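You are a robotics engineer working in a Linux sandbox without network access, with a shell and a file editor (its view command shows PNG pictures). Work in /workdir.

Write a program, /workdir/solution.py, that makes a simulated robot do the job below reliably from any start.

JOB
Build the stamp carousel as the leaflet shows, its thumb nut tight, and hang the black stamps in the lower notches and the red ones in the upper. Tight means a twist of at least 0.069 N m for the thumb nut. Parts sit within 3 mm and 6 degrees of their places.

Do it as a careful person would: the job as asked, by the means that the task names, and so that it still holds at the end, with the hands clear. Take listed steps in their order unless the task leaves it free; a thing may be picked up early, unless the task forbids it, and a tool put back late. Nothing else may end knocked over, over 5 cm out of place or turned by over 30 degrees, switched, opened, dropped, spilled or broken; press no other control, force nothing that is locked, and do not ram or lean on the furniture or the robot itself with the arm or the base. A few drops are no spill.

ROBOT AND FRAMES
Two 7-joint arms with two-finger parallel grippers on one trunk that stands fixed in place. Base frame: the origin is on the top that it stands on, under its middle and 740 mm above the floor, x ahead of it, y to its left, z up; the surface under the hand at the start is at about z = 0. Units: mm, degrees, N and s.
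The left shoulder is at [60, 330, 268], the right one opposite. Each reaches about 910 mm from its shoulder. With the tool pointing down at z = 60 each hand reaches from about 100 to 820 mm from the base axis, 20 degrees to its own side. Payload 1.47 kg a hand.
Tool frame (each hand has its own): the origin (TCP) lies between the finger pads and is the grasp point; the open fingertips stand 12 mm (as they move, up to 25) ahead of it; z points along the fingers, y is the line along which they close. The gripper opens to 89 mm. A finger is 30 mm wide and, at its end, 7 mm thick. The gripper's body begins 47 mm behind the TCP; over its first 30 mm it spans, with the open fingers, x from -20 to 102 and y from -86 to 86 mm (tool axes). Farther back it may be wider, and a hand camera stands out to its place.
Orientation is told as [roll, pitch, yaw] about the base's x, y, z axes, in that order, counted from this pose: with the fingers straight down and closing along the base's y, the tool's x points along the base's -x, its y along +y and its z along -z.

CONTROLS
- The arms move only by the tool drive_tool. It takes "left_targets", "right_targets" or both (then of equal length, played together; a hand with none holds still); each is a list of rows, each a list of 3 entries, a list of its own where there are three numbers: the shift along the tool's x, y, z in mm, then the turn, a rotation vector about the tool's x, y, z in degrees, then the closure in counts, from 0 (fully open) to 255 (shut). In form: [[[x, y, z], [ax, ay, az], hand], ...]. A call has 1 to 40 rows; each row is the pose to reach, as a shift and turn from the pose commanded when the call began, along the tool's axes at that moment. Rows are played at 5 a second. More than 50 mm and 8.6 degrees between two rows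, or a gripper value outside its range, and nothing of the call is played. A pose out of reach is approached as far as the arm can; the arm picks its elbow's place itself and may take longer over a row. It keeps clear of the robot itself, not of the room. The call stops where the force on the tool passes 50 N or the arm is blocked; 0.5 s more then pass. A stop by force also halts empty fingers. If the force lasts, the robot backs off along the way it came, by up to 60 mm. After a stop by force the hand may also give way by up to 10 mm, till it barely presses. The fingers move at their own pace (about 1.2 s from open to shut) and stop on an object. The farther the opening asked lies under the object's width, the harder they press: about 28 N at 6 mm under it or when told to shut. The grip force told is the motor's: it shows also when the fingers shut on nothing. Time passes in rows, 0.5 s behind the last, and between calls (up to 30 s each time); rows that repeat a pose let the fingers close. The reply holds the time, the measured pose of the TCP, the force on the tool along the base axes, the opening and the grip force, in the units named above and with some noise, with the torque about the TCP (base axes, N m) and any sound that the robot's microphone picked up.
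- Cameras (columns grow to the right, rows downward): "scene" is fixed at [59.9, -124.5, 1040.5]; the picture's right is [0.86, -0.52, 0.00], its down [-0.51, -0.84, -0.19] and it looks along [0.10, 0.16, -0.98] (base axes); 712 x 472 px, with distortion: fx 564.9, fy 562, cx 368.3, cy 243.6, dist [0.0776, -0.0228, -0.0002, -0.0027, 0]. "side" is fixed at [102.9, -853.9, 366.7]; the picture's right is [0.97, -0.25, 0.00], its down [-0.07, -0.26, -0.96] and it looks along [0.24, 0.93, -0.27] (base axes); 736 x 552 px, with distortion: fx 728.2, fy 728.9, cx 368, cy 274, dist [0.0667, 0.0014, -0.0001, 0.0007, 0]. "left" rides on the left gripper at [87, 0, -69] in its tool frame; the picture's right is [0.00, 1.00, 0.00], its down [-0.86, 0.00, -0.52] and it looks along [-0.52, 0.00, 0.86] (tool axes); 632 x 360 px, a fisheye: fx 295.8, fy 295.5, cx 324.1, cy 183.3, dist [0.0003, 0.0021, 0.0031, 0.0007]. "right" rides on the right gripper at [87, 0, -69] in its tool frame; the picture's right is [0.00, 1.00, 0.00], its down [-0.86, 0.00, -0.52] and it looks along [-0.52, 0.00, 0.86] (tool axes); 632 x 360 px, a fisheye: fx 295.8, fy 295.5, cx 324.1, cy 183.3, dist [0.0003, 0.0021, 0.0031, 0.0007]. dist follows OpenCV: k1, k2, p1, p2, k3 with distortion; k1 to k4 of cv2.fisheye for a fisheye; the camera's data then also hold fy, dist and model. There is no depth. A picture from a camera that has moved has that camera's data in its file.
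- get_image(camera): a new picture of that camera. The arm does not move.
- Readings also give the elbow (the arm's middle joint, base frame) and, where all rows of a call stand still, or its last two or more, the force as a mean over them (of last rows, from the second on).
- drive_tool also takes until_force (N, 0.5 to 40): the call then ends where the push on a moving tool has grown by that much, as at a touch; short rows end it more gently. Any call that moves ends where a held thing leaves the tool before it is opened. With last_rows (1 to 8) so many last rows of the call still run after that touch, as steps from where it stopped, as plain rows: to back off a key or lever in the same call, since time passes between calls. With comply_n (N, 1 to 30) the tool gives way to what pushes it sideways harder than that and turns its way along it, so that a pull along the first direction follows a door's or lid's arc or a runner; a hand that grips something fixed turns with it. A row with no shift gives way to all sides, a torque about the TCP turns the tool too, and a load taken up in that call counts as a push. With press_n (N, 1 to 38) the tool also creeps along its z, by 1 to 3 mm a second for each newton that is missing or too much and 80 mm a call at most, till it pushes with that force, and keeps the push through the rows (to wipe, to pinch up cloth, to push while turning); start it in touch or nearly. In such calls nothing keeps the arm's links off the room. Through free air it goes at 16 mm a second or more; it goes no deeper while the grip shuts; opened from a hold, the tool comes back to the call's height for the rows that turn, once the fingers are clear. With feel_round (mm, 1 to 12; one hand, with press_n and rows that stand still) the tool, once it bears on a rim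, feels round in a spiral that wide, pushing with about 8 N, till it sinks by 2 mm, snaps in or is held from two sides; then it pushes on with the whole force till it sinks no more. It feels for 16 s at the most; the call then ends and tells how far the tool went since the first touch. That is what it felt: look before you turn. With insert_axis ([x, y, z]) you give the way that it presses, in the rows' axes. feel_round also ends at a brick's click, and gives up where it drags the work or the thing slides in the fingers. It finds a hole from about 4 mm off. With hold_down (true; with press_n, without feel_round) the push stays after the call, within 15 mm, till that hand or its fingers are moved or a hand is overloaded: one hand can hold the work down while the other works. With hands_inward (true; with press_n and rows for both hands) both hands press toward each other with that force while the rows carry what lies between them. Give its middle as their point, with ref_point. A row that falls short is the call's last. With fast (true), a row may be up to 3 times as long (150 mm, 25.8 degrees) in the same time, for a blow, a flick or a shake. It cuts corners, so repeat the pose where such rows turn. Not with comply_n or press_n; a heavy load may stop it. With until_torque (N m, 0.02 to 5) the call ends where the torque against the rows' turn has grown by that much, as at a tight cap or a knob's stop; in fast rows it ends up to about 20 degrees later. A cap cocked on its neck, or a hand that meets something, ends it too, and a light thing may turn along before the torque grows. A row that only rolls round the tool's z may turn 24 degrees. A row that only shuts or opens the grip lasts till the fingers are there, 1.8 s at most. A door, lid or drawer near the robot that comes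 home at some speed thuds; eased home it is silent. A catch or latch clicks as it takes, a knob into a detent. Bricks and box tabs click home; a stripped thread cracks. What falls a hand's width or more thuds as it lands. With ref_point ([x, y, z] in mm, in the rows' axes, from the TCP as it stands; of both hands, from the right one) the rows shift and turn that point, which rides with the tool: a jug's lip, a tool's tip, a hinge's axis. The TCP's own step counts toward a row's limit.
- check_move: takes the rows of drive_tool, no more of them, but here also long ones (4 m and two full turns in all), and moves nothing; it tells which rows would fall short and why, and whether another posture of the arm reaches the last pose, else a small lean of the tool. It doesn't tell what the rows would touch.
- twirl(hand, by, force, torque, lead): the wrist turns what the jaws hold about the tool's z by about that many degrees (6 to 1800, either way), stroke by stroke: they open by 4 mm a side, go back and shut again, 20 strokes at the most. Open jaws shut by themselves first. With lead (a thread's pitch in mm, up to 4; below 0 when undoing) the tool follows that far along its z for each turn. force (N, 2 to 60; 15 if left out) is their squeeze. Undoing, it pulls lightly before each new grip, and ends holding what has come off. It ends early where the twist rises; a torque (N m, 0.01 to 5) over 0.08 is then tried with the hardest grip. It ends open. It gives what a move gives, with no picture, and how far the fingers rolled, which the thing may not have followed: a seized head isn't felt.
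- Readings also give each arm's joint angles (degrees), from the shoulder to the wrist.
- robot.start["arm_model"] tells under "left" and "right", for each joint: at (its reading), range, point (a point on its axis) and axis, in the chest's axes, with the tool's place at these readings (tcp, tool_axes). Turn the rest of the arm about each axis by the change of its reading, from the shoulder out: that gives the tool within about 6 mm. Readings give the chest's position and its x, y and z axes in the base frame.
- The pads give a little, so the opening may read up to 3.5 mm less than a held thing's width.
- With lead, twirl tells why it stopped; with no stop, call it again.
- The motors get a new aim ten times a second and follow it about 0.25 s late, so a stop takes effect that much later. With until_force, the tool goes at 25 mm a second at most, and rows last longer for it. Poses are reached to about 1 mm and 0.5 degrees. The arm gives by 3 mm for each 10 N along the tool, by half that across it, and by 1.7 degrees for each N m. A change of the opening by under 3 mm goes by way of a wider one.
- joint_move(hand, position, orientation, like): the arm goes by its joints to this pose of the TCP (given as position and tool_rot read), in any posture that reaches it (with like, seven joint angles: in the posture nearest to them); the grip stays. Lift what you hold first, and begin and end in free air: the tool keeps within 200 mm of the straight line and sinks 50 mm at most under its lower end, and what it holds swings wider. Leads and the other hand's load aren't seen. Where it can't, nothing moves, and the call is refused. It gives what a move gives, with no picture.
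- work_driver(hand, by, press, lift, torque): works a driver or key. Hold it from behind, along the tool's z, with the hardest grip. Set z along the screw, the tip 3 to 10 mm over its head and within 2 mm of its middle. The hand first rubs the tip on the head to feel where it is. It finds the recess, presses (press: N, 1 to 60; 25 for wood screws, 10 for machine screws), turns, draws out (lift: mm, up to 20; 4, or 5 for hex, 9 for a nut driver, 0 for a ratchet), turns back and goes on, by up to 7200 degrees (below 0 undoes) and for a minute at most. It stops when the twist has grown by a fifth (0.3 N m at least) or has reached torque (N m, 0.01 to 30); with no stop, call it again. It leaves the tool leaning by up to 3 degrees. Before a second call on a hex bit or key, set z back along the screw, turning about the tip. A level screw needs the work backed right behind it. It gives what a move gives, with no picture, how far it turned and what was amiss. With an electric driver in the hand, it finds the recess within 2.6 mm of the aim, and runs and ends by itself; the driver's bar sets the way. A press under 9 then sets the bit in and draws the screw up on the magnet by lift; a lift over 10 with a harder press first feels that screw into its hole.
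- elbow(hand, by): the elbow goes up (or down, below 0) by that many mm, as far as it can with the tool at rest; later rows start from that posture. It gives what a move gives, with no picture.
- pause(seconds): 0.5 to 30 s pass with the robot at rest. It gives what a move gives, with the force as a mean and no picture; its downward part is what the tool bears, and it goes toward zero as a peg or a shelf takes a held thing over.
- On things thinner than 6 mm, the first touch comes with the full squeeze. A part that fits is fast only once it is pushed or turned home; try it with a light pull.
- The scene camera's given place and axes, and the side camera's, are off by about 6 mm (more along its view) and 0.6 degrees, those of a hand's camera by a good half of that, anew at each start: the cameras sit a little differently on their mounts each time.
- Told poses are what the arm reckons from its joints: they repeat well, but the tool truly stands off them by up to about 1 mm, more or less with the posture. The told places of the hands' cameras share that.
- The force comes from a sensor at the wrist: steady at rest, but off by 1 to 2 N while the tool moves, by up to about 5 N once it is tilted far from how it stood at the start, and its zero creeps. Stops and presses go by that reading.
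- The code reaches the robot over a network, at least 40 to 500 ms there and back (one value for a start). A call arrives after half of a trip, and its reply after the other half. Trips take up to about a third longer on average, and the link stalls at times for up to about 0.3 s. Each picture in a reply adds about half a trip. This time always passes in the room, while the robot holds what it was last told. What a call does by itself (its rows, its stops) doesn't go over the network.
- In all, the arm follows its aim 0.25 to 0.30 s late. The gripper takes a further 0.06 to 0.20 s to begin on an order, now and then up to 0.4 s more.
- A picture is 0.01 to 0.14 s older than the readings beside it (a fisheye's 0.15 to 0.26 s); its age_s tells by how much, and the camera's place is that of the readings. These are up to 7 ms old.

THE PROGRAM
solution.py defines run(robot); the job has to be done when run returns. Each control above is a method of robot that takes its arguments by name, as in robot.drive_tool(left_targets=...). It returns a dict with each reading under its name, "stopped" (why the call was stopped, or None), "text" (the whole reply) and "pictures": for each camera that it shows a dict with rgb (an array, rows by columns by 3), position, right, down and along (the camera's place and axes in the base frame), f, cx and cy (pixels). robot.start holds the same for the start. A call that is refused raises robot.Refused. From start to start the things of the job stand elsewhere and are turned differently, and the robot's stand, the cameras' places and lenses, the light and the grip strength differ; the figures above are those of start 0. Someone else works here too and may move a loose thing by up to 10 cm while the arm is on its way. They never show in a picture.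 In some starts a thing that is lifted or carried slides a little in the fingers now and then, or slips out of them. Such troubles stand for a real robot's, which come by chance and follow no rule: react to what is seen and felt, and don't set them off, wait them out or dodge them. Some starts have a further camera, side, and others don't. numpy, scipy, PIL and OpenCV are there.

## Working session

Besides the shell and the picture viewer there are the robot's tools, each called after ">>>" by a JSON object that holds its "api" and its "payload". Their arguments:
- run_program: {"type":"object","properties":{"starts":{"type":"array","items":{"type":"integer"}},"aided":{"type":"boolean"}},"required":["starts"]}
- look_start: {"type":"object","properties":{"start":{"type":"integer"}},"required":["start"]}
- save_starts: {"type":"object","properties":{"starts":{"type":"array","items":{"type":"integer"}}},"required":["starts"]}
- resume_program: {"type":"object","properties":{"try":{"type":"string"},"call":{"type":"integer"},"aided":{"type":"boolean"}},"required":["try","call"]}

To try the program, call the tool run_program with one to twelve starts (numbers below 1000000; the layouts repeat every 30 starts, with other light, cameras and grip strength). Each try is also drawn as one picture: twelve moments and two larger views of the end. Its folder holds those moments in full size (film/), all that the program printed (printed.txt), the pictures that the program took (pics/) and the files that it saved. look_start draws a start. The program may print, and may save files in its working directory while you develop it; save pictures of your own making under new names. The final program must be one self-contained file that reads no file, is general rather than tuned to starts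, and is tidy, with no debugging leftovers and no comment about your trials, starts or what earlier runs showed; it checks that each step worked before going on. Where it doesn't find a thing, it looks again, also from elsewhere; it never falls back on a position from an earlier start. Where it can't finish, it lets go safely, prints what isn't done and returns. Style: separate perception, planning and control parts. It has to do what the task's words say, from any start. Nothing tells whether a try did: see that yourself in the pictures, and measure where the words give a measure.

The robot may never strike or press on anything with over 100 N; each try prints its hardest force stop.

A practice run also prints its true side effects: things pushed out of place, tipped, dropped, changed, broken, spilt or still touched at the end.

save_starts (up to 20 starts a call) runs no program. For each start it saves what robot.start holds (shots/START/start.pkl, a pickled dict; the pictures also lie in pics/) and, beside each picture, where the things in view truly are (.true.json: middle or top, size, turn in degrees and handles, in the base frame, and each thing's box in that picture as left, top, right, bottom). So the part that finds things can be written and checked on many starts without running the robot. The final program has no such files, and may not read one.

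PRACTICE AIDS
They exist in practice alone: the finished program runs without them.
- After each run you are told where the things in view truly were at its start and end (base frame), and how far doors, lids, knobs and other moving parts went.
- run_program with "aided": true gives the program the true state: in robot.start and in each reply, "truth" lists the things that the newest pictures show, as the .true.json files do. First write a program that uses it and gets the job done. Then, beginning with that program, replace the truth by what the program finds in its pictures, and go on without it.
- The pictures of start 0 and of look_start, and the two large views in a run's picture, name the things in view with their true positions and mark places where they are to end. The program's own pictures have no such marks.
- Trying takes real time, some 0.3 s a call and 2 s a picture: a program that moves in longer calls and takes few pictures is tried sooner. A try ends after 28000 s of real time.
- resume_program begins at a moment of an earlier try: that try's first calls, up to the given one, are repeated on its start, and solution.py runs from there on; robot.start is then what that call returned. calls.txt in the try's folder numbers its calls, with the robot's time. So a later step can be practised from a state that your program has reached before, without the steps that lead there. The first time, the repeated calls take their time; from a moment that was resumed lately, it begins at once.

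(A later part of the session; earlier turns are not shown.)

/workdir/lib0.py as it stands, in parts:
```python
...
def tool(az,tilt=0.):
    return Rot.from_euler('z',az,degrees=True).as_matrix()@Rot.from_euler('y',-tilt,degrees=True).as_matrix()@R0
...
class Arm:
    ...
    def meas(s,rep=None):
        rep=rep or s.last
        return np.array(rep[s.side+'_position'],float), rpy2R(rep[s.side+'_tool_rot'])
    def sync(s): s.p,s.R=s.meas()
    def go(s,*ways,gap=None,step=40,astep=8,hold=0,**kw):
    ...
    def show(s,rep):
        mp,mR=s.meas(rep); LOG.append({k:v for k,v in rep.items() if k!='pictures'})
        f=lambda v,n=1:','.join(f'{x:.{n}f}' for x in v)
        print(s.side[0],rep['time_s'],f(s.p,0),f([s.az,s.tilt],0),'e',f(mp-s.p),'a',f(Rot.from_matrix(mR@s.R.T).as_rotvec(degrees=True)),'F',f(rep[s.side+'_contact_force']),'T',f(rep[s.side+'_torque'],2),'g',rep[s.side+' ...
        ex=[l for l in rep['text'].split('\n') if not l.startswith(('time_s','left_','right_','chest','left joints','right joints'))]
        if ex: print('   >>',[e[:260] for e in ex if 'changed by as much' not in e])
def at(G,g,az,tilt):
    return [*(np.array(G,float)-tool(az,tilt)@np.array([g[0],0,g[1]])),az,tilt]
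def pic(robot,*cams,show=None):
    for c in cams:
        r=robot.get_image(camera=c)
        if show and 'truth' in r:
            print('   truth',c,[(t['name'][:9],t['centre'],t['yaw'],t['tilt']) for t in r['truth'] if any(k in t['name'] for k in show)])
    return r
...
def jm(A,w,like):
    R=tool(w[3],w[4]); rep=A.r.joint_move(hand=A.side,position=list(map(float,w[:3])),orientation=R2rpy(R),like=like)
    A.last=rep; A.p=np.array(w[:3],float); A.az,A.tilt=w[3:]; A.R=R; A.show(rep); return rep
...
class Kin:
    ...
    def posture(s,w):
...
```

View /workdir/tmp/m.png

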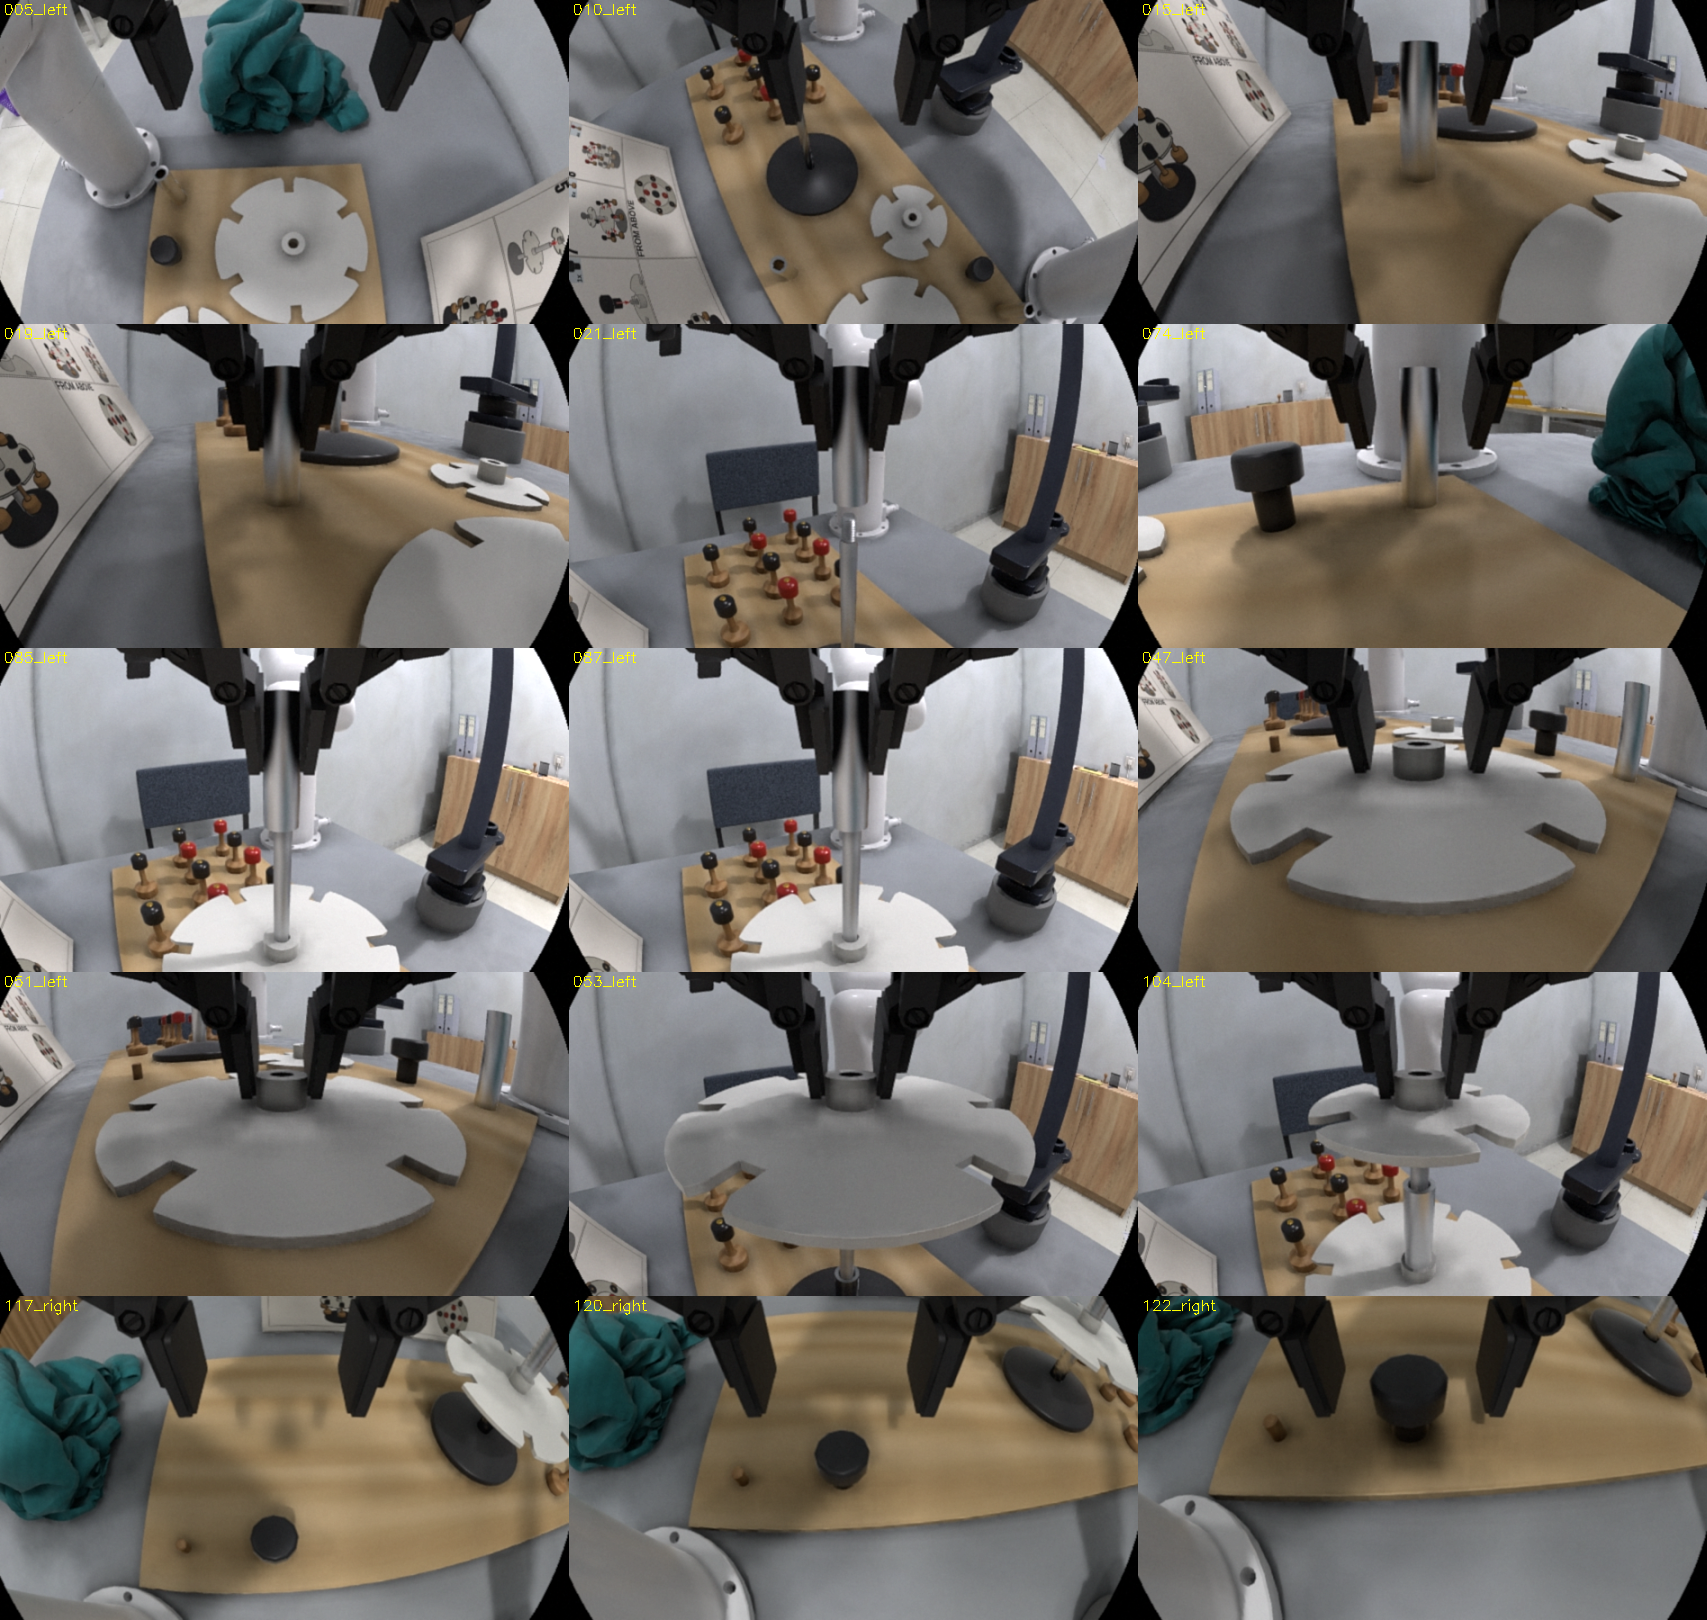

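```bash
cd /workdir && cat lib0.py > solution.py && cat >> solution.py <<'E'
TR={}
def u(a): return np.array([np.cos(np.radians(a)),np.sin(np.radians(a))])
class Quit(Exception): pass
def run(robot):
    try: job(robot)
    except Quit as e: print('QUIT',e)
    finally: pickle.dump(TR,open('truth.pkl','wb'))
def job(robot):
    S=robot.start; t0=time.time()
    A={s:Arm(robot,s,0,0,88) for s in ('left','right')}; K={s:Kin(S['arm_model'][s],s) for s in A}
    W=[dict(t) for t in S['truth']]
    def look(H,tag,cam=None):
        r=robot.get_image(camera=cam or H.side); TR[len(TR)]=dict(tag=tag,cam=cam or H.side,truth=r['truth'],last={k:v for k,v in H.last.items() if k not in('pictures','truth')}); return r['truth']
    def find(T,name,xy,rad=130,zmax=400):
        c=[t for t in T if name in t['name'] and t['centre'][2]<zmax and np.linalg.norm(np.array(t['centre'][:2])-xy[:2])<rad]
        return min(c,key=lambda t:np.linalg.norm(np.array(t['centre'][:2])-xy[:2])) if c else None
    def goto(H,w):
        try: jm(H,w,K[H.side].posture(w)[0].tolist())
        except robot.Refused as e: print('refused',e); H.go(w)
    def must(rep):
        if rep['stopped'] or 'out of reach' in rep['text']: print('!!!',rep['stopped']); return False
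        return True
    L,R=A['left'],A['right']
    def park(H):
        s=1 if H is L else -1
        H.go([*H.p[:2],max(H.p[2],340)]); goto(H,[370,s*867,350,s*120,0])
    park(R); L.go([*L.p[:2],340]); goto(L,[400,330,350,120,0]); park(L)
    T=look(L,'start','scene'); ft=find(T,'foot',np.array([300,0])); C=np.array(ft['centre'][:2],float); yaw=ft['yaw']+90
    B=lambda x,y:C+u(yaw)*x+u(yaw+90)*y
    goto(R,[400,-330,350,-120,0])
    for k,(c,az) in enumerate([((0,-215),-180),((0,80),-200),((0,80),-120),((0,80),-40)]):
        w=[*(B(*c)+u(az)*10),290,az,-10]
        (goto(R,w) if k<2 else R.go(w)); look(R,'survey')
    park(R); goto(L,[400,330,350,120,0])
    for k,az in enumerate((110,190,270)):
        w=[*(B(0,150)+u(az)*10),290,az,-10]
        (goto(L,w) if k<1 else L.go(w)); look(L,'survey')
    def inhand(H,name,tag):
        T=look(H,tag); p,Rm=H.meas(); t=find(T,name,p,60)
        if t: print('   INHAND',tag,name,np.round(Rm.T@(np.array(t['centre'])-p),1),t['tilt'],round(t['yaw']-H.az)%360)
        else: print('   INHAND',tag,name,'GONE')
        return t
    def lost(H,name):
        look(H,'lost'); T=look(H,'lost','scene'); print('   LOST',[(t['name'][:9],t['centre'],t['tilt']) for t in T if name in t['name']])
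    def grab(H,name,xy,az,tilt,g,z,gap0,gap1,top):
        goto(H,[*xy,320,az,min(tilt,10)])
        for k in range(3):
            H.go([*(xy+u(az)*10),top+110,az,min(tilt,10)],gap=gap0); t=find(look(H,'pre '+name),name,xy,zmax=70)
            if t is None: t=find(look(H,'pre '+name,'scene'),name,xy,zmax=70)
            if t is None: raise Quit('no '+name)
            d=np.linalg.norm(t['centre'][:2]-xy); xy=np.array(t['centre'][:2],float)
            if d>4: print('   MOVED (look)',name,t,d); continue
            H.go(at([*xy,z+70],g,az,tilt)); must(H.go(at([*xy,z],g,az,tilt),step=20,until_force=5))
            t=find(look(H,'at '+name),name,xy,zmax=70)
            if t is None or np.linalg.norm(t['centre'][:2]-xy)>3:
                print('   MOVED (grasp)',name,t); H.go([*H.p[:2],top+110]); continue
            break
        H.go(gap=gap1,hold=3); inhand(H,name,'closed')
        if not must(H.go(at([*xy,z+40],g,az,tilt),step=15)): lost(H,name); return None
        inhand(H,name,'lifted'); return xy
    def onpost(H,name,g,az,tilt,gz,seat,gap0):
        if not must(H.go([*H.p[:2],at([0,0,222+gz],g,az,tilt)[2]+15],at([*C,222+gz],g,az,tilt))): lost(H,name); raise Quit('lost')
        t=inhand(H,name,'hover')
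        if t is None: lost(H,name); raise Quit('lost')
        H.go([*(H.p[:2]+np.where(abs(C-t['centre'][:2])>1.5,C-t['centre'][:2],0)),H.p[2]])
        for k in range(3):
            rep=H.go([*H.p[:2],at([0,0,seat+gz-4],g,az,tilt)[2]],step=10,until_force=4)
            zb=H.p[2]-at([0,0,gz],g,az,tilt)[2]; print('   bottom at',round(zb,1),'seat',seat,rep['stopped'])
            if zb<seat+4: break
            rep=H.go(hold=2,press_n=4,feel_round=2.5,insert_axis=(H.R.T@[0,0,-1]).tolist()); H.sync()
        inhand(H,name,'seated')
    def release(H,gap0):
        H.go(gap=gap0,hold=2); H.go([*(H.p-H.R[:,2]*60)],step=20); look(H,'released'); H.go([*H.p[:2],340])
    for name,xy,az,az1,tilt,g,z,gap1,top,seat in [('sleeve',B(90,105),255,240,40,(-2,12),55,11,73,26),('large',B(35,245),240,240,35,(9.6,20.8),20,17,26,91),('sleeve',B(-95,305),150,260,40,(-2,12),55,11,73,109),('small',B(-70,130),270,270,5,(0,18),21,17,26,174)]:
        L.go([*(C+u(az1)*10),290,az1,0],gap=60); t=find(look(L,'foot'),'foot',C); C=np.array(t['centre'][:2],float)
        if grab(L,name,xy,az,tilt,g,z,45,gap1,top) is None: raise Quit('lost')
        onpost(L,name,g,az1,tilt,z-8,seat,45); release(L,45)
    park(L); goto(R,[400,-330,350,-120,0]); R.go([*C,330,-120,0]); look(R,'foot')
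    if grab(R,'nut',B(-95,235),-120,0,(0,18),36,52,24,43) is None: raise Quit('lost')
    onpost(R,'nut',(0,18),-10,0,28,200,50)
    z=R.p[2]; turned=0; tight=False
    R.show=lambda r:print('   screw',r['time_s'],R.az,np.round(r['right_position'],1),r['right_contact_force'],r['right_torque'],r['right_finger_gap'],np.round(r['right_joint angles']),r['stopped'])
    def stroke(by,dz,step,**kw):
        n=int(np.ceil(abs(by)/step)); rows=[[[0,0,dz*k/n],[0,0,by*k/n],R.grip] for k in range(1,n+1)]
        rep=robot.drive_tool(right_targets=rows,**kw); R.last=rep; R.az-=by; R.p=R.p-[0,0,dz]; R.R=tool(R.az,0)
        if rep['stopped']:
            R.sync(); R.az+=(rep['right_tool_rot'][2]-R.az+180)%360-180
        R.show(rep); return rep
    R.go([*R.p[:2],R.p[2]-.5])
    for k in range(14):
        rep=stroke(240,1.25*240/360,20,until_torque=0.05)
        if rep['stopped']: break
        R.go(gap=44,hold=1); stroke(-240,0,24); R.go(gap=24,hold=2)
    for k in range(8):
        rep=R.go(hold=3)
        if abs(rep['right_torque'][2])>0.13: break
        stroke(5,0,5)
    del R.show
    R.go(gap=50,hold=2); R.go([*R.p[:2],340]); T=look(R,'screwed'); print([(t['name'][:5],t['centre'],t['yaw']) for t in T if 'stamp' not in t['name']])
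    yl=(find(T,'large',C)['yaw']+90+30)%60-30; ys=(find(T,'small',C)['yaw']+45)%90-45; C=np.array(find(T,'foot',C)['centre'][:2],float)
    g=(3,18)
    for name,xy,az0,az1,r,zp in [('black',B(75,-125),-210,-210+yl,68.5,95),('black',B(-75,-125),-180,30+yl,68.5,95),('black',B(0,-185),-150,-30+yl,68.5,95),('black',B(75,-245),-150,-150+yl,68.5,95),('black',B(-75,-245),-150,-90+yl,68.5,95),('red',B(0,-125),-240,-270+ys,37,178),('black',B(0,-305),-150,-270+yl,68.5,95),('red',B(-75,-185),-180,-180+ys,37,178),('red',B(0,-245),-150,-90+ys,37,178),('red',B(-75,-305),-150,ys,37,178)]:
        xy=grab(R,name,xy,az0,15,g,66,45,17,74)
        if xy is None: R.go([*R.p[:2],320],gap=45); continue
        rep=R.go(at([*xy,300],g,az0,15),at([*(C-u(az1)*(r+45)),300],g,az1,15),at([*(C-u(az1)*(r+45)),zp+18],g,az1,15),at([*(C-u(az1)*(r+30)),zp+17],g,az1,15))
        if not must(rep) or inhand(R,name,'hover') is None: lost(R,name); R.go([*R.p[:2],320],gap=45); continue
        rep=R.go(at([*(C-u(az1)*(r-2)),zp+16],g,az1,15),step=4,until_force=2.5); inhand(R,name,'in')
        R.go([*(R.p[:2]-u(az1)*.5),R.p[2]-5],step=1.5,until_force=2)
        R.go(gap=40,hold=2); R.go([*(R.p-R.R[:,2]*40)],step=15); look(R,'hung'); R.go([*(R.p[:2]-u(az1)*30),320])
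    for az in (-30,-150,-270): R.go([*(C+u(az)*0),330,az,0],gap=88); look(R,'end')
    print('real',time.time()-t0)
E
cp solution.py tmp/exp_truth.py
```

```text
(no output)
```

>>> {"api": "run_program", "payload": {"starts": [1,2,3,4], "aided": true}}

```text
start 1: the program ran to its end; ended at 233 s after 131 calls; force stops 0; side effects: none; picture: runs/020_start1/film.png
truly, at the start (base frame, mm): carousel foot middle [298.0, -14.0, 107.0], turned -91.0 degrees; spacer sleeve middle [389.0, 90.0, 41.0], turned -91.0 degrees; large notched disc middle [336.0, 231.0, 17.0], turned -91.0 degrees; black rubber stamp middle [221.0, -138.0, 41.0], turned -91.0 degrees; black rubber stamp middle [219.0, -258.0, 41.0], turned -91.0 degrees; black rubber stamp middle [295.0, -199.0, 41.0], turned -91.0 degrees; black rubber stamp middle [293.0, -319.0, 41.0], turned -91.0 degrees; black rubber stamp middle [371.0, -140.0, 41.0], turned -91.0 degrees; black rubber stamp middle [369.0, -260.0, 41.0], turned -91.0 degrees; spacer sleeve middle [207.0, 293.0, 41.0], turned -91.0 degrees; small notched disc middle [229.0, 117.0, 17.0], turned -91.0 degrees; red rubber stamp middle [220.0, -198.0, 41.0], turned -91.0 degrees; red rubber stamp middle [218.0, -318.0, 41.0], turned -91.0 degrees; red rubber stamp middle [296.0, -139.0, 41.0], turned -91.0 degrees; red rubber stamp middle [294.0, -259.0, 41.0], turned -91.0 degrees; thumb nut middle [206.0, 223.0, 26.0], turned -91.0 degrees
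truly, at the end (base frame, mm): carousel foot middle [298.0, -13.0, 107.0], turned -90.0 degrees; spacer sleeve middle [297.0, -13.0, 59.0], turned -98.0 degrees; large notched disc middle [297.0, -13.0, 100.0], turned -98.0 degrees; black rubber stamp middle [221.0, -138.0, 41.0], turned -91.0 degrees; black rubber stamp middle [219.0, -258.0, 41.0], turned -91.0 degrees; black rubber stamp middle [295.0, -199.0, 41.0], turned -91.0 degrees; black rubber stamp middle [293.0, -319.0, 41.0], turned -91.0 degrees; black rubber stamp middle [371.0, -140.0, 41.0], turned -91.0 degrees; black rubber stamp middle [369.0, -260.0, 41.0], turned -91.0 degrees; spacer sleeve middle [298.0, -13.0, 142.0], turned 13.0 degrees; small notched disc middle [298.0, -14.0, 183.0], turned -91.0 degrees; red rubber stamp middle [220.0, -198.0, 41.0], turned -91.0 degrees; red rubber stamp middle [218.0, -318.0, 41.0], turned -91.0 degrees; red rubber stamp middle [296.0, -139.0, 41.0], turned -91.0 degrees; red rubber stamp middle [294.0, -259.0, 41.0], turned -91.0 degrees; thumb nut middle [206.0, 223.0, 26.0], turned -91.0 degrees
0 g 45.2 0.0 q 43,-12,10,134,6,54,140 
l 207.1 298,-7,265 270,5 e -0.5,1.1,0.2 a 0.0,0.1,-0.0 F 0.0,-0.1,0.0 T 0.02,-0.01,-0.01 g 45.2 0.0 q 42,-16,10,128,7,64,139 
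l 208.6 298,-7,340 270,5 e -0.5,1.1,0.0 a -0.0,-0.0,0.0 F 0.0,0.3,0.1 T -0.04,-0.01,0.01 g 45.2 0.0 q 41,-17,10,116,6,76,140 
l 209.6 298,-7,340 270,5 e -0.5,0.8,-0.2 a 0.0,0.1,-0.0 F 0.1,0.1,0.1 T 0.00,0.00,0.00 g 45.2 0.0 q 41,-17,10,116,6,76,140 
l 215.6 370,867,350 120,0 e -0.3,-0.1,0.4 a -0.1,0.3,0.0 F -0.3,0.2,-0.1 T -0.02,-0.05,-0.01 g 45.2 0.0 q -59,37,-3,45,2,98,-121 
r 218.2 400,-330,350 -120,0 e -0.4,-0.4,-0.5 a -0.2,0.0,0.2 F -0.2,-0.3,-0.1 T 0.06,-0.05,0.00 g 88.8 0.2 q 1,-27,-0,122,-0,84,-60 
r 221.6 298,-13,330 -120,0 e 0.7,-0.2,-0.1 a -0.1,-0.0,0.1 F -0.1,-0.4,0.1 T 0.07,-0.03,-0.01 g 88.8 0.0 q 14,-20,33,116,11,80,-17 
refused it found no way there; nothing moved
r 224.4 207,224,320 -120,0 e 2.0,-4.7,0.3 a -0.2,0.0,0.1 F 0.0,0.1,0.2 T 0.00,-0.02,-0.01 g 88.8 0.0 q 38,26,50,77,-20,86,27 
   >> ['right hand out of reach, approached as far as the arm can: row 7 (row 7: the arm would meet the other arm; short by 5.0 mm and 0.0 degrees)']
r 225.9 202,215,153 -120,0 e 6.9,4.1,163.9 a -0.1,-0.0,0.2 F -0.2,-0.3,0.2 T 0.05,-0.03,0.00 g 52.0 0.0 q 38,26,50,77,-20,86,26 
   >> ['right hand out of reach, approached as far as the arm can: row 1 (row 1: the arm would meet the other arm; short by 31.0 mm and 0.0 degrees)']
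r 228.3 206,223,124 -120,0 e 1.7,-3.7,154.7 a 0.0,-0.1,-0.3 F -0.3,-0.2,0.1 T 0.04,-0.05,-0.01 g 52.0 0.1 q 35,26,52,85,-20,79,28 
   >> ['right hand out of reach, approached as far as the arm can: row 2 (row 2: the arm would meet the other arm; short by 39.0 mm and 0.0 degrees)']
r 229.3 206,223,54 -120,0 e 1.7,-3.7,224.7 a 0.0,-0.1,-0.3 F -0.3,-0.3,0.0 T 0.04,-0.05,-0.01 g 52.0 0.0 q 35,26,52,85,-20,79,28 
   >> ['right hand out of reach, approached as far as the arm can: row 1 (row 1: the arm would meet the other arm; short by 19.0 mm and 0.0 degrees)']
!!! None
r 231.2 208,219,279 -120,0 e 0.1,0.8,-0.3 a 0.3,0.3,0.1 F -0.4,-0.2,0.0 T 0.03,-0.08,0.00 g 24.0 0.0 q 35,26,52,85,-20,79,28 
   INHAND closed nut [  1.2  -1.2 252.4] 0 29
r 232.5 206,223,94 -120,0 e 1.8,-2.9,182.6 a 0.3,0.3,0.1 F -0.5,-0.2,0.1 T 0.03,-0.09,0.00 g 24.0 0.1 q 35,26,52,85,-20,79,28 
   >> ['right hand out of reach, approached as far as the arm can: row 1 (row 1: the arm would meet the other arm; short by 12.0 mm and 0.0 degrees)']
!!! None
   LOST [('thumb nut', [206.0, 223.0, 26.0], 0)]
QUIT lost

start 2: the program ran to its end; ended at 204 s after 127 calls; force stops 0; side effects: none; picture: runs/020_start2/film.png
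truly, at the start (base frame, mm): carousel foot middle [325.0, -11.0, 107.0], turned -89.0 degrees; spacer sleeve middle [413.0, 95.0, 41.0], turned -89.0 degrees; large notched disc middle [356.0, 234.0, 17.0], turned -89.0 degrees; black rubber stamp middle [252.0, -137.0, 41.0], turned -89.0 degrees; black rubber stamp middle [254.0, -257.0, 41.0], turned -89.0 degrees; black rubber stamp middle [328.0, -196.0, 41.0], turned -89.0 degrees; black rubber stamp middle [330.0, -316.0, 41.0], turned -89.0 degrees; black rubber stamp middle [402.0, -135.0, 41.0], turned -89.0 degrees; black rubber stamp middle [404.0, -255.0, 41.0], turned -89.0 degrees; spacer sleeve middle [225.0, 292.0, 41.0], turned -89.0 degrees; small notched disc middle [253.0, 118.0, 17.0], turned -89.0 degrees; red rubber stamp middle [253.0, -197.0, 41.0], turned -89.0 degrees; red rubber stamp middle [255.0, -317.0, 41.0], turned -89.0 degrees; red rubber stamp middle [327.0, -136.0, 41.0], turned -89.0 degrees; red rubber stamp middle [329.0, -256.0, 41.0], turned -89.0 degrees; thumb nut middle [226.0, 222.0, 26.0], turned -89.0 degrees
truly, at the end (base frame, mm): carousel foot middle [325.0, -11.0, 107.0], turned -89.0 degrees; spacer sleeve middle [325.0, -11.0, 59.0], turned -98.0 degrees; large notched disc middle [325.0, -11.0, 100.0], turned -89.0 degrees; black rubber stamp middle [252.0, -138.0, 41.0], turned -89.0 degrees; black rubber stamp middle [254.0, -257.0, 41.0], turned -89.0 degrees; black rubber stamp middle [328.0, -196.0, 41.0], turned -89.0 degrees; black rubber stamp middle [330.0, -316.0, 41.0], turned -89.0 degrees; black rubber stamp middle [402.0, -135.0, 41.0], turned -89.0 degrees; black rubber stamp middle [404.0, -255.0, 41.0], turned -89.0 degrees; spacer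 sleeve middle [325.0, -11.0, 142.0], turned 11.0 degrees; small notched disc middle [325.0, -12.0, 183.0], turned -89.0 degrees; red rubber stamp middle [253.0, -197.0, 41.0], turned -89.0 degrees; red rubber stamp middle [255.0, -317.0, 41.0], turned -89.0 degrees; red rubber stamp middle [327.0, -136.0, 41.0], turned -89.0 degrees; red rubber stamp middle [329.0, -256.0, 41.0], turned -89.0 degrees; thumb nut middle [226.0, 222.0, 26.0], turned -89.0 degrees
by as much as was asked; the commanded pose now lies on the row's line, as far along as the tool got
   INHAND seated small [-1.1  0.1 22.3] 0 1
l 177.5 325,-9,205 270,5 e 0.1,0.0,0.0 a -0.0,-0.0,0.0 F 0.4,0.4,0.2 T -0.06,0.06,0.00 g 45.2 0.1 q 40,-9,10,131,6,54,137 
l 179.0 325,-4,265 270,5 e 0.2,-0.2,0.1 a -0.0,-0.0,0.0 F 0.3,-0.1,-0.3 T 0.01,0.05,0.00 g 45.2 0.1 q 39,-13,10,125,6,64,136 
l 180.5 325,-4,340 270,5 e 0.3,-0.3,-0.4 a -0.0,-0.0,0.0 F 0.0,0.2,-0.8 T -0.04,0.00,0.01 g 45.2 0.1 q 39,-14,10,114,6,76,137 
l 181.4 325,-4,340 270,5 e 0.4,-0.6,-0.4 a -0.0,-0.0,0.0 F -0.1,0.3,0.0 T -0.04,-0.01,0.00 g 45.2 0.0 q 39,-14,10,114,6,76,137 
l 187.4 370,867,350 120,0 e 0.5,-0.2,0.0 a 0.1,0.0,-0.1 F 0.1,0.1,-0.4 T -0.01,0.01,0.00 g 45.2 0.0 q -59,36,-1,46,1,98,-120 
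r 189.9 400,-330,350 -120,0 e -0.1,0.4,-0.4 a -0.2,-0.1,-0.2 F 0.2,-0.1,-0.2 T 0.02,0.03,0.00 g 88.8 0.1 q 1,-27,-0,122,-0,84,-59 
r 193.2 325,-11,330 -120,0 e 0.6,-0.6,0.1 a -0.1,0.0,0.1 F 0.1,-0.2,0.0 T 0.04,0.00,0.00 g 88.8 0.1 q 13,-15,32,113,8,80,-17 
r 196.4 226,222,320 -120,0 e -0.0,0.1,0.4 a 0.0,0.0,0.1 F 0.0,-0.1,0.1 T 0.02,0.00,0.00 g 88.8 0.0 q 72,21,2,75,-1,84,14 
r 197.5 221,214,153 -120,0 e 4.8,6.2,132.2 a 0.0,0.0,0.1 F 0.0,-0.2,-0.1 T 0.03,0.00,0.00 g 52.0 0.0 q 71,20,3,82,-1,78,14 
   >> ['right hand out of reach, approached as far as the arm can: row 2 (row 2: the arm would meet the other arm; short by 32.0 mm and 0.0 degrees)']
r 198.8 226,222,124 -120,0 e -1.4,-1.5,152.2 a 0.0,0.0,0.1 F 0.0,0.1,0.0 T -0.01,0.00,0.01 g 52.0 0.0 q 71,20,3,84,-1,77,14 
   >> ['right hand out of reach, approached as far as the arm can: row 1 (row 1: the arm would meet the other arm; short by 23.0 mm and 0.0 degrees)']
r 199.7 226,222,54 -120,0 e -1.3,-1.6,222.0 a 0.0,0.0,0.1 F 0.0,0.0,0.2 T 0.01,0.00,0.00 g 52.0 0.0 q 71,20,3,84,-1,77,14 
   >> ['right hand out of reach, approached as far as the arm can: row 1 (row 1: the arm would meet the other arm; short by 19.0 mm and 0.0 degrees)']
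!!! None
r 201.6 225,220,276 -120,0 e 0.0,0.0,0.0 a 0.0,0.0,0.1 F -0.1,0.2,0.1 T -0.03,-0.02,0.00 g 24.1 0.1 q 71,20,3,84,-1,77,14 
   INHAND closed nut [  2.    0.3 250. ] 0 31
r 203.0 226,222,94 -120,0 e -1.3,-1.4,164.4 a 0.0,0.0,0.1 F 0.2,-0.2,0.1 T 0.04,0.02,0.00 g 24.1 0.0 q 71,20,3,86,-1,74,14 
   >> ['right hand out of reach, approached as far as the arm can: row 2 (row 2: the arm would meet the other arm; short by 11.0 mm and 0.0 degrees)']
!!! None
   LOST [('thumb nut', [226.0, 222.0, 26.0], 0)]
QUIT lost

start 3: the program ran to its end; ended at 191 s after 126 calls; force stops 0; side effects: none; picture: runs/020_start3/film.png
truly, at the start (base frame, mm): carousel foot middle [286.0, -15.0, 107.0], turned -88.0 degrees; spacer sleeve middle [372.0, 93.0, 41.0], turned -88.0 degrees; large notched disc middle [312.0, 231.0, 17.0], turned -88.0 degrees; black rubber stamp middle [216.0, -143.0, 41.0], turned -88.0 degrees; black rubber stamp middle [220.0, -263.0, 41.0], turned -88.0 degrees; black rubber stamp middle [293.0, -200.0, 41.0], turned -88.0 degrees; black rubber stamp middle [298.0, -320.0, 41.0], turned -88.0 degrees; black rubber stamp middle [366.0, -137.0, 41.0], turned -88.0 degrees; black rubber stamp middle [370.0, -257.0, 41.0], turned -88.0 degrees; spacer sleeve middle [180.0, 286.0, 41.0], turned -88.0 degrees; small notched disc middle [211.0, 112.0, 17.0], turned -88.0 degrees; red rubber stamp middle [218.0, -203.0, 41.0], turned -88.0 degrees; red rubber stamp middle [223.0, -323.0, 41.0], turned -88.0 degrees; red rubber stamp middle [291.0, -140.0, 41.0], turned -88.0 degrees; red rubber stamp middle [295.0, -260.0, 41.0], turned -88.0 degrees; thumb nut middle [182.0, 216.0, 26.0], turned -88.0 degrees
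truly, at the end (base frame, mm): carousel foot middle [286.0, -15.0, 107.0], turned -88.0 degrees; spacer sleeve middle [286.0, -15.0, 59.0], turned -98.0 degrees; large notched disc middle [286.0, -15.0, 100.0], turned -88.0 degrees; black rubber stamp middle [216.0, -143.0, 41.0], turned -88.0 degrees; black rubber stamp middle [220.0, -263.0, 41.0], turned -88.0 degrees; black rubber stamp middle [293.0, -200.0, 41.0], turned -88.0 degrees; black rubber stamp middle [298.0, -320.0, 41.0], turned -88.0 degrees; black rubber stamp middle [366.0, -137.0, 41.0], turned -88.0 degrees; black rubber stamp middle [370.0, -257.0, 41.0], turned -88.0 degrees; spacer sleeve middle [286.0, -15.0, 142.0], turned 21.0 degrees; small notched disc middle [286.0, -15.0, 183.0], turned -88.0 degrees; red rubber stamp middle [218.0, -203.0, 41.0], turned -88.0 degrees; red rubber stamp middle [223.0, -323.0, 41.0], turned -88.0 degrees; red rubber stamp middle [291.0, -140.0, 41.0], turned -88.0 degrees; red rubber stamp middle [295.0, -260.0, 41.0], turned -88.0 degrees; thumb nut middle [182.0, 216.0, 26.0], turned -88.0 degrees
5,0.12,-0.01 g 45.3 0.0 q 55,-12,0,135,4,53,143 
l 167.2 286,-9,264 270,5 e -0.7,0.7,0.0 a -0.1,0.0,-0.1 F 0.4,0.0,0.2 T 0.00,0.05,-0.02 g 45.3 0.0 q 54,-17,1,129,4,64,143 
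l 168.6 286,-9,340 270,5 e -0.5,0.3,-0.1 a -0.1,-0.1,-0.2 F 0.5,0.0,0.1 T 0.00,0.08,-0.01 g 45.3 0.1 q 53,-18,2,118,4,76,143 
l 169.6 286,-9,340 270,5 e -0.4,0.1,0.1 a -0.1,0.0,-0.1 F 0.4,0.1,0.3 T -0.01,0.07,-0.01 g 45.3 0.1 q 53,-17,2,117,4,76,143 
l 175.6 370,867,350 120,0 e -0.2,-0.2,-0.3 a -0.0,0.1,0.0 F 0.5,-0.2,0.0 T 0.04,0.08,0.00 g 45.3 0.1 q -60,36,-1,46,0,98,-120 
r 178.2 400,-330,350 -120,0 e 0.3,-0.5,0.4 a 0.0,-0.1,-0.1 F 0.4,-0.2,0.3 T 0.03,0.07,0.01 g 88.7 0.0 q 0,-27,-0,122,-0,84,-60 
r 180.7 286,-15,330 -120,0 e 0.2,0.4,-0.2 a -0.1,-0.0,-0.1 F 0.2,-0.1,0.0 T 0.03,0.04,0.00 g 88.7 0.0 q 13,-22,34,118,12,81,-17 
refused it found no way there; nothing moved
r 183.3 183,217,320 -120,0 e 3.3,-6.1,-0.4 a -0.1,-0.0,-0.2 F 0.2,-0.2,-0.1 T 0.03,0.04,0.00 g 88.7 0.0 q 36,23,54,81,-18,85,29 
   >> ['right hand out of reach, approached as far as the arm can: row 7 (row 7: the arm would meet the other arm; short by 6.0 mm and 0.0 degrees)']
r 184.8 178,208,153 -120,0 e 8.1,2.4,166.9 a -0.1,-0.1,-0.1 F 0.4,0.0,0.0 T 0.00,0.05,-0.01 g 52.1 0.0 q 36,23,54,82,-18,85,29 
   >> ['right hand out of reach, approached as far as the arm can: row 1 (row 1: the arm would meet the other arm; short by 33.0 mm and 0.0 degrees)']
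r 186.0 182,216,124 -120,0 e 2.8,-4.7,170.3 a -0.1,-0.1,-0.1 F 0.1,0.0,-0.2 T 0.00,0.01,-0.01 g 52.1 0.1 q 33,24,56,86,-20,81,30 
   >> ['right hand out of reach, approached as far as the arm can: row 1 (row 1: the arm would meet the other arm; short by 13.0 mm and 0.0 degrees)']
r 186.9 182,216,54 -120,0 e 3.2,-4.8,240.4 a -0.1,-0.1,-0.1 F 0.2,0.0,0.1 T 0.01,0.02,-0.01 g 52.1 0.1 q 33,24,56,86,-20,81,30 
   >> ['right hand out of reach, approached as far as the arm can: row 1 (row 1: the arm would meet the other arm; short by 19.0 mm and 0.0 degrees)']
!!! None
r 188.8 185,211,294 -120,0 e 0.0,0.0,0.0 a -0.1,-0.1,-0.1 F 0.3,-0.1,0.0 T 0.03,0.05,-0.01 g 23.9 0.0 q 33,24,56,86,-20,81,30 
   INHAND closed nut [  2.5  -5.6 268.4] 0 32
r 190.3 182,216,94 -120,0 e 2.7,-4.3,172.2 a -0.1,-0.1,-0.1 F 0.1,-0.1,0.0 T 0.00,0.00,0.00 g 23.9 0.1 q 33,24,55,90,-20,76,30 
   >> ['right hand out of reach, approached as far as the arm can: row 3 (row 3: the arm would meet the other arm; short by 15.0 mm and 0.0 degrees)']
!!! None
   LOST [('thumb nut', [182.0, 216.0, 26.0], 0)]
QUIT lost

start 4: the program ran to its end; ended at 192 s after 125 calls; force stops 0; side effects: none; picture: runs/020_start4/film.png
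truly, at the start (base frame, mm): carousel foot middle [300.0, -19.0, 107.0], turned -87.0 degrees; spacer sleeve middle [384.0, 90.0, 41.0], turned -87.0 degrees; large notched disc middle [322.0, 227.0, 17.0], turned -87.0 degrees; black rubber stamp middle [231.0, -148.0, 41.0], turned -87.0 degrees; black rubber stamp middle [238.0, -268.0, 41.0], turned -87.0 degrees; black rubber stamp middle [309.0, -204.0, 41.0], turned -87.0 degrees; black rubber stamp middle [316.0, -324.0, 41.0], turned -87.0 degrees; black rubber stamp middle [381.0, -140.0, 41.0], turned -87.0 degrees; black rubber stamp middle [387.0, -260.0, 41.0], turned -87.0 degrees; spacer sleeve middle [189.0, 280.0, 41.0], turned -87.0 degrees; small notched disc middle [223.0, 107.0, 17.0], turned -87.0 degrees; red rubber stamp middle [234.0, -208.0, 41.0], turned -87.0 degrees; red rubber stamp middle [241.0, -328.0, 41.0], turned -87.0 degrees; red rubber stamp middle [306.0, -144.0, 41.0], turned -87.0 degrees; red rubber stamp middle [312.0, -264.0, 41.0], turned -87.0 degrees; thumb nut middle [193.0, 210.0, 26.0], turned -87.0 degrees
truly, at the end (base frame, mm): carousel foot middle [300.0, -19.0, 107.0], turned -87.0 degrees; spacer sleeve middle [300.0, -19.0, 59.0], turned -96.0 degrees; large notched disc middle [300.0, -19.0, 100.0], turned -87.0 degrees; black rubber stamp middle [231.0, -148.0, 41.0], turned -87.0 degrees; black rubber stamp middle [238.0, -268.0, 41.0], turned -87.0 degrees; black rubber stamp middle [309.0, -204.0, 41.0], turned -87.0 degrees; black rubber stamp middle [316.0, -324.0, 41.0], turned -87.0 degrees; black rubber stamp middle [381.0, -140.0, 41.0], turned -87.0 degrees; black rubber stamp middle [387.0, -260.0, 41.0], turned -87.0 degrees; spacer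 sleeve middle [300.0, -19.0, 142.0], turned 22.0 degrees; small notched disc middle [300.0, -20.0, 183.0], turned -87.0 degrees; red rubber stamp middle [234.0, -208.0, 41.0], turned -87.0 degrees; red rubber stamp middle [241.0, -328.0, 41.0], turned -87.0 degrees; red rubber stamp middle [306.0, -144.0, 41.0], turned -87.0 degrees; red rubber stamp middle [312.0, -264.0, 41.0], turned -87.0 degrees; thumb nut middle [193.0, 210.0, 26.0], turned -87.0 degrees
mmanded pose now lies on the row's line, as far along as the tool got
   INHAND seated small [-0.5 -0.2 22.6] 0 3
l 167.1 300,-18,206 270,5 e 0.1,0.0,-0.1 a -0.1,0.4,0.1 F 0.2,0.1,-0.1 T -0.02,0.03,-0.02 g 45.3 0.0 q 45,-10,8,133,6,54,140 
l 168.4 300,-12,265 270,5 e 0.4,0.3,0.3 a -0.1,0.3,0.2 F 0.3,0.0,-0.2 T 0.01,0.05,-0.01 g 45.3 0.3 q 44,-14,8,127,6,64,140 
l 169.8 300,-12,340 270,5 e -0.2,-0.0,-0.5 a -0.1,0.3,0.2 F 0.1,-0.2,0.1 T 0.04,0.04,0.00 g 44.7 0.1 q 43,-15,8,115,6,76,141 
l 170.8 300,-12,340 270,5 e -0.1,-0.3,-0.4 a -0.1,0.4,0.1 F -0.1,0.0,0.2 T -0.01,0.00,-0.01 g 45.3 0.0 q 43,-15,8,115,6,76,140 
l 176.8 370,867,350 120,0 e 0.4,-0.1,0.0 a -0.2,0.1,0.2 F 0.1,0.1,0.1 T -0.01,0.01,-0.02 g 45.3 0.0 q -60,37,1,45,-1,98,-120 
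r 179.2 400,-330,350 -120,0 e 0.9,0.7,0.5 a -0.1,0.0,0.1 F -0.6,0.1,-0.4 T -0.01,-0.07,-0.01 g 88.8 0.0 q 0,-26,-0,122,-0,84,-60 
r 181.7 300,-19,330 -120,0 e 0.3,0.7,-0.2 a -0.2,0.1,0.0 F -0.3,0.3,-0.6 T -0.06,-0.02,0.00 g 88.8 0.1 q 13,-20,32,117,11,81,-18 
r 185.0 193,211,320 -120,0 e -0.2,-0.1,-0.1 a -0.1,0.0,0.1 F -0.3,0.0,-0.4 T -0.01,-0.03,0.00 g 88.8 0.1 q 74,16,3,82,-1,83,17 
r 186.4 188,202,153 -120,0 e 4.9,7.6,161.1 a -0.1,0.0,0.1 F -0.5,0.3,-0.5 T -0.06,-0.07,0.00 g 51.9 0.0 q 74,16,3,83,-1,82,16 
   >> ['right hand out of reach, approached as far as the arm can: row 1 (row 1: the arm would meet the other arm; short by 28.0 mm and 0.0 degrees)']
r 187.8 193,210,124 -120,0 e -0.4,-0.2,142.2 a -0.2,0.0,0.1 F -0.3,0.1,-0.6 T -0.03,-0.02,0.00 g 51.9 0.0 q 74,16,3,91,-1,74,17 
   >> ['right hand out of reach, approached as far as the arm can: row 2 (row 2: the arm would meet the other arm; short by 29.0 mm and 0.0 degrees)']
r 188.8 193,210,54 -120,0 e -0.4,-0.1,212.7 a -0.1,0.0,0.1 F -0.3,0.2,-0.5 T -0.04,-0.03,-0.01 g 51.9 0.1 q 74,16,3,91,-1,74,17 
   >> ['right hand out of reach, approached as far as the arm can: row 1 (row 1: the arm would meet the other arm; short by 19.0 mm and 0.0 degrees)']
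!!! None
r 190.6 193,210,267 -120,0 e -0.1,-0.2,-0.1 a 0.4,0.0,-0.4 F -0.1,0.2,-0.3 T -0.04,-0.01,0.00 g 24.0 0.0 q 74,15,3,91,-1,73,17 
   INHAND closed nut [ -0.7   1.1 240.6] 0 33
r 191.8 193,210,94 -120,0 e -0.2,-0.2,169.6 a 0.4,0.0,-0.4 F -0.4,0.2,-0.6 T -0.04,-0.05,0.00 g 24.0 0.0 q 74,15,3,92,-1,73,17 
   >> ['right hand out of reach, approached as far as the arm can: row 1 (row 1: the arm would meet the other arm; short by 11.0 mm and 0.0 degrees)']
!!! None
   LOST [('thumb nut', [193.0, 210.0, 26.0], 0)]
QUIT lost
```

```bash
cd /workdir
for s in 1 2 3 4; do echo == $s; grep -E "INHAND|MOVED|LOST|bottom|went|!!!" runs/020_start$s/printed.txt | grep -v "INHAND lifted\|nut" | cut -c1-150 | sed 's/INHAND//' | head -24; done
```

```text
== 1
    closed sleeve [ 7.4  0.2 23.2] 1 23
    hover sleeve [ 7.9  0.3 23. ] 1 23
   bottom at 26.3 seat 26 stopped in row 20 (left hand): the force on the tool changed by as much as was asked; the commanded pose now lies on the row
    seated sleeve [ 7.2 -0.3 23. ] 0 23
    closed large [11.8 -0.1 23.7] 0 29
    hover large [15.3 -0.5 29. ] 1 22
   bottom at 97.9 seat 91 stopped in row 14 (left hand): the force on the tool changed by as much as was asked; the commanded pose now lies on the row
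   >> ['the left tool went since the first touch: [-1.2, 1.0, 0.0]', 'stopped in row 3 (left hand): it sank and bears again, or is held from two sides
   bottom at 97.9 seat 91 stopped in row 2 (left hand): the force on the tool changed by as much as was asked; the commanded pose now lies on the row'
   >> ['the left tool went since the first touch: [1.5, 0.3, -0.2]', 'stopped in row 3 (left hand): it sank and bears again, or is held from two sides
   bottom at 97.4 seat 91 stopped in row 2 (left hand): the force on the tool changed by as much as was asked; the commanded pose now lies on the row'
   >> ['the left tool went since the first touch: [-1.1, 1.2, -0.3]', 'stopped in row 3 (left hand): it sank and bears again, or is held from two side
    seated large [14.3 -0.4 28.4] 0 22
    closed sleeve [ 6.8  0.4 23.2] 0 113
    hover sleeve [ 7.9 -0.1 24.1] 0 113
   bottom at 109.2 seat 109 stopped in row 12 (left hand): the force on the tool changed by as much as was asked; the commanded pose now lies on the r
    seated sleeve [ 7.   0.2 22.9] 0 113
    closed small [ 0.1  0.3 22. ] 0 359
    hover small [ 0.7  0.4 22.7] 0 359
   bottom at 174.1 seat 174 stopped in row 6 (left hand): the force on the tool changed by as much as was asked; the commanded pose now lies on the ro
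    seated small [ 0.1  0.  22.1] 0 359
!!! None
!!! None
== 2
    closed sleeve [ 7.6 -0.5 22.5] 1 22
    hover sleeve [ 8.1  0.7 23.1] 1 22
   bottom at 26.1 seat 26 stopped in row 20 (left hand): the force on the tool changed by as much as was asked; the commanded pose now lies on the row
    seated sleeve [ 7.2  0.1 22.7] 0 23
    closed large [11.3  0.7 23.1] 0 31
    hover large [11.4 -0.  23.6] 0 31
   bottom at 91.2 seat 91 stopped in row 14 (left hand): the force on the tool changed by as much as was asked; the commanded pose now lies on the row
    seated large [11.2  0.3 23.5] 0 31
    closed sleeve [ 6.2 -0.6 23.9] 0 111
    hover sleeve [132.3  -0.  173.5] 0 2
   bottom at 189.2 seat 109 stopped in row 5 (left hand): the force on the tool changed by as much as was asked; the commanded pose now lies on the ro
   >> ['the left tool went since the first touch: [-0.2, 0.9, -46.1]']
   bottom at 109.4 seat 109 stopped in row 1 (left hand): the force on the tool changed by as much as was asked; the commanded pose now lies on the ro
    seated sleeve [60.3 -0.3 87. ] 0 2
    closed small [-0.3  0.1 22.2] 0 1
    hover small [-0.6 -0.6 22.3] 0 1
   bottom at 174.2 seat 174 stopped in row 6 (left hand): the force on the tool changed by as much as was asked; the commanded pose now lies on the ro
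    seated small [-1.1  0.1 22.3] 0 1
!!! None
!!! None
== 3
    closed sleeve [ 6.8  0.1 22.3] 1 22
    hover sleeve [ 7.3  0.3 22.6] 1 22
   bottom at 25.4 seat 26 stopped in row 20 (left hand): the force on the tool changed by as much as was asked; the commanded pose now lies on the row
    seated sleeve [ 7.1  0.2 21.8] 0 22
    closed large [11.5  0.3 23.3] 0 32
    hover large [11.4 -0.3 23.1] 0 32
   bottom at 91.0 seat 91 stopped in row 14 (left hand): the force on the tool changed by as much as was asked; the commanded pose now lies on the row
    seated large [11.4 -0.4 23.2] 0 32
    closed sleeve [ 7.2 -0.3 22.7] 0 121
    hover sleeve [132.8   0.4 173.3] 0 2
   bottom at 109.1 seat 109 stopped in row 12 (left hand): the force on the tool changed by as much as was asked; the commanded pose now lies on the r
    seated sleeve [60.5 -0.  86.3] 0 2
    closed small [ 0.   0.2 21.9] 0 2
    hover small [ 0.6 -0.2 22. ] 0 2
   bottom at 173.6 seat 174 stopped in row 6 (left hand): the force on the tool changed by as much as was asked; the commanded pose now lies on the ro
    seated small [ 0.7 -0.3 21.5] 0 2
!!! None
!!! None
== 4
    closed sleeve [ 7.4 -0.1 22.8] 0 24
    hover sleeve [ 8.1 -0.  23.1] 0 24
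   bottom at 26.2 seat 26 stopped in row 20 (left hand): the force on the tool changed by as much as was asked; the commanded pose now lies on the row
    seated sleeve [ 7.4 -0.3 22.7] 0 24
    closed large [10.8 -0.  23.5] 0 33
    hover large [10.6 -0.4 23.1] 0 33
   bottom at 90.9 seat 91 stopped in row 14 (left hand): the force on the tool changed by as much as was asked; the commanded pose now lies on the row
    seated large [11.2 -0.3 23.2] 0 33
    closed sleeve [ 6.9  0.2 22.1] 0 123
    hover sleeve [133.8   0.4 172.4] 0 4
   bottom at 108.9 seat 109 stopped in row 12 (left hand): the force on the tool changed by as much as was asked; the commanded pose now lies on the r
    seated sleeve [60.2 -0.5 86.2] 0 4
    closed small [-0.1  0.  22.5] 0 3
    hover small [ 0.  -0.3 22.6] 0 3
   bottom at 174.6 seat 174 stopped in row 6 (left hand): the force on the tool changed by as much as was asked; the commanded pose now lies on the ro
    seated small [-0.5 -0.2 22.6] 0 3
!!! None
!!! None
```

```bash
cd /workdir
cat lib0.py > solution.py && cat >> solution.py <<'E'
def ok(A,*ways):
    rows=[[(A.R.T@(np.array(c[:3])-A.p)).tolist(),Rot.from_matrix(A.R.T@tool(c[3],c[4])).as_rotvec(degrees=True).tolist(),A.grip] for c in ways]
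    t=A.r.check_move(**{A.side+'_targets':rows})['text']
    if 'every row is in reach' in t: return '.'
    if 'other arm' in t: return 'O'
    if 'would meet' in t: return 'S'
    return 'x'
def run(robot):
    S=robot.start
    K=Kin(S['arm_model']['left'],'left'); KR=Kin(S['arm_model']['right'],'right')
    R=Arm(robot,'right',0,0,52); L=Arm(robot,'left',0,0,45)
    R.show=L.show=lambda r:None
    def goto(A,k,w):
        try: jm(A,w,k.posture(w)[0].tolist())
        except robot.Refused as e: print('refused',w,e)
    st=[(165,214),(193,210),(226,222),(200,280),(250,280),(170,160),(161,284),(190,290)]
    g=(0,18)
    goto(L,K,[400,330,350,120,0]); goto(L,K,[370,867,350,120,0])
    for park in ([60,950,350,180,0],[-200,780,380,240,0]):
        goto(L,K,park); print(np.round(L.last['left_joint angles']))
        for az in (-240,-210,-180,-150,-120,-90,-60,-30,0,30):
            goto(R,KR,[330,150,350,az,0]); line=''
            for t in (0,10):
                line+=' '+''.join(ok(R,at([*s,200],g,az,t),at([*s,36],g,az,t)) for s in st)
            print(az,line)
    pic(robot,'scene','left')
E
```

```text
(no output)
```

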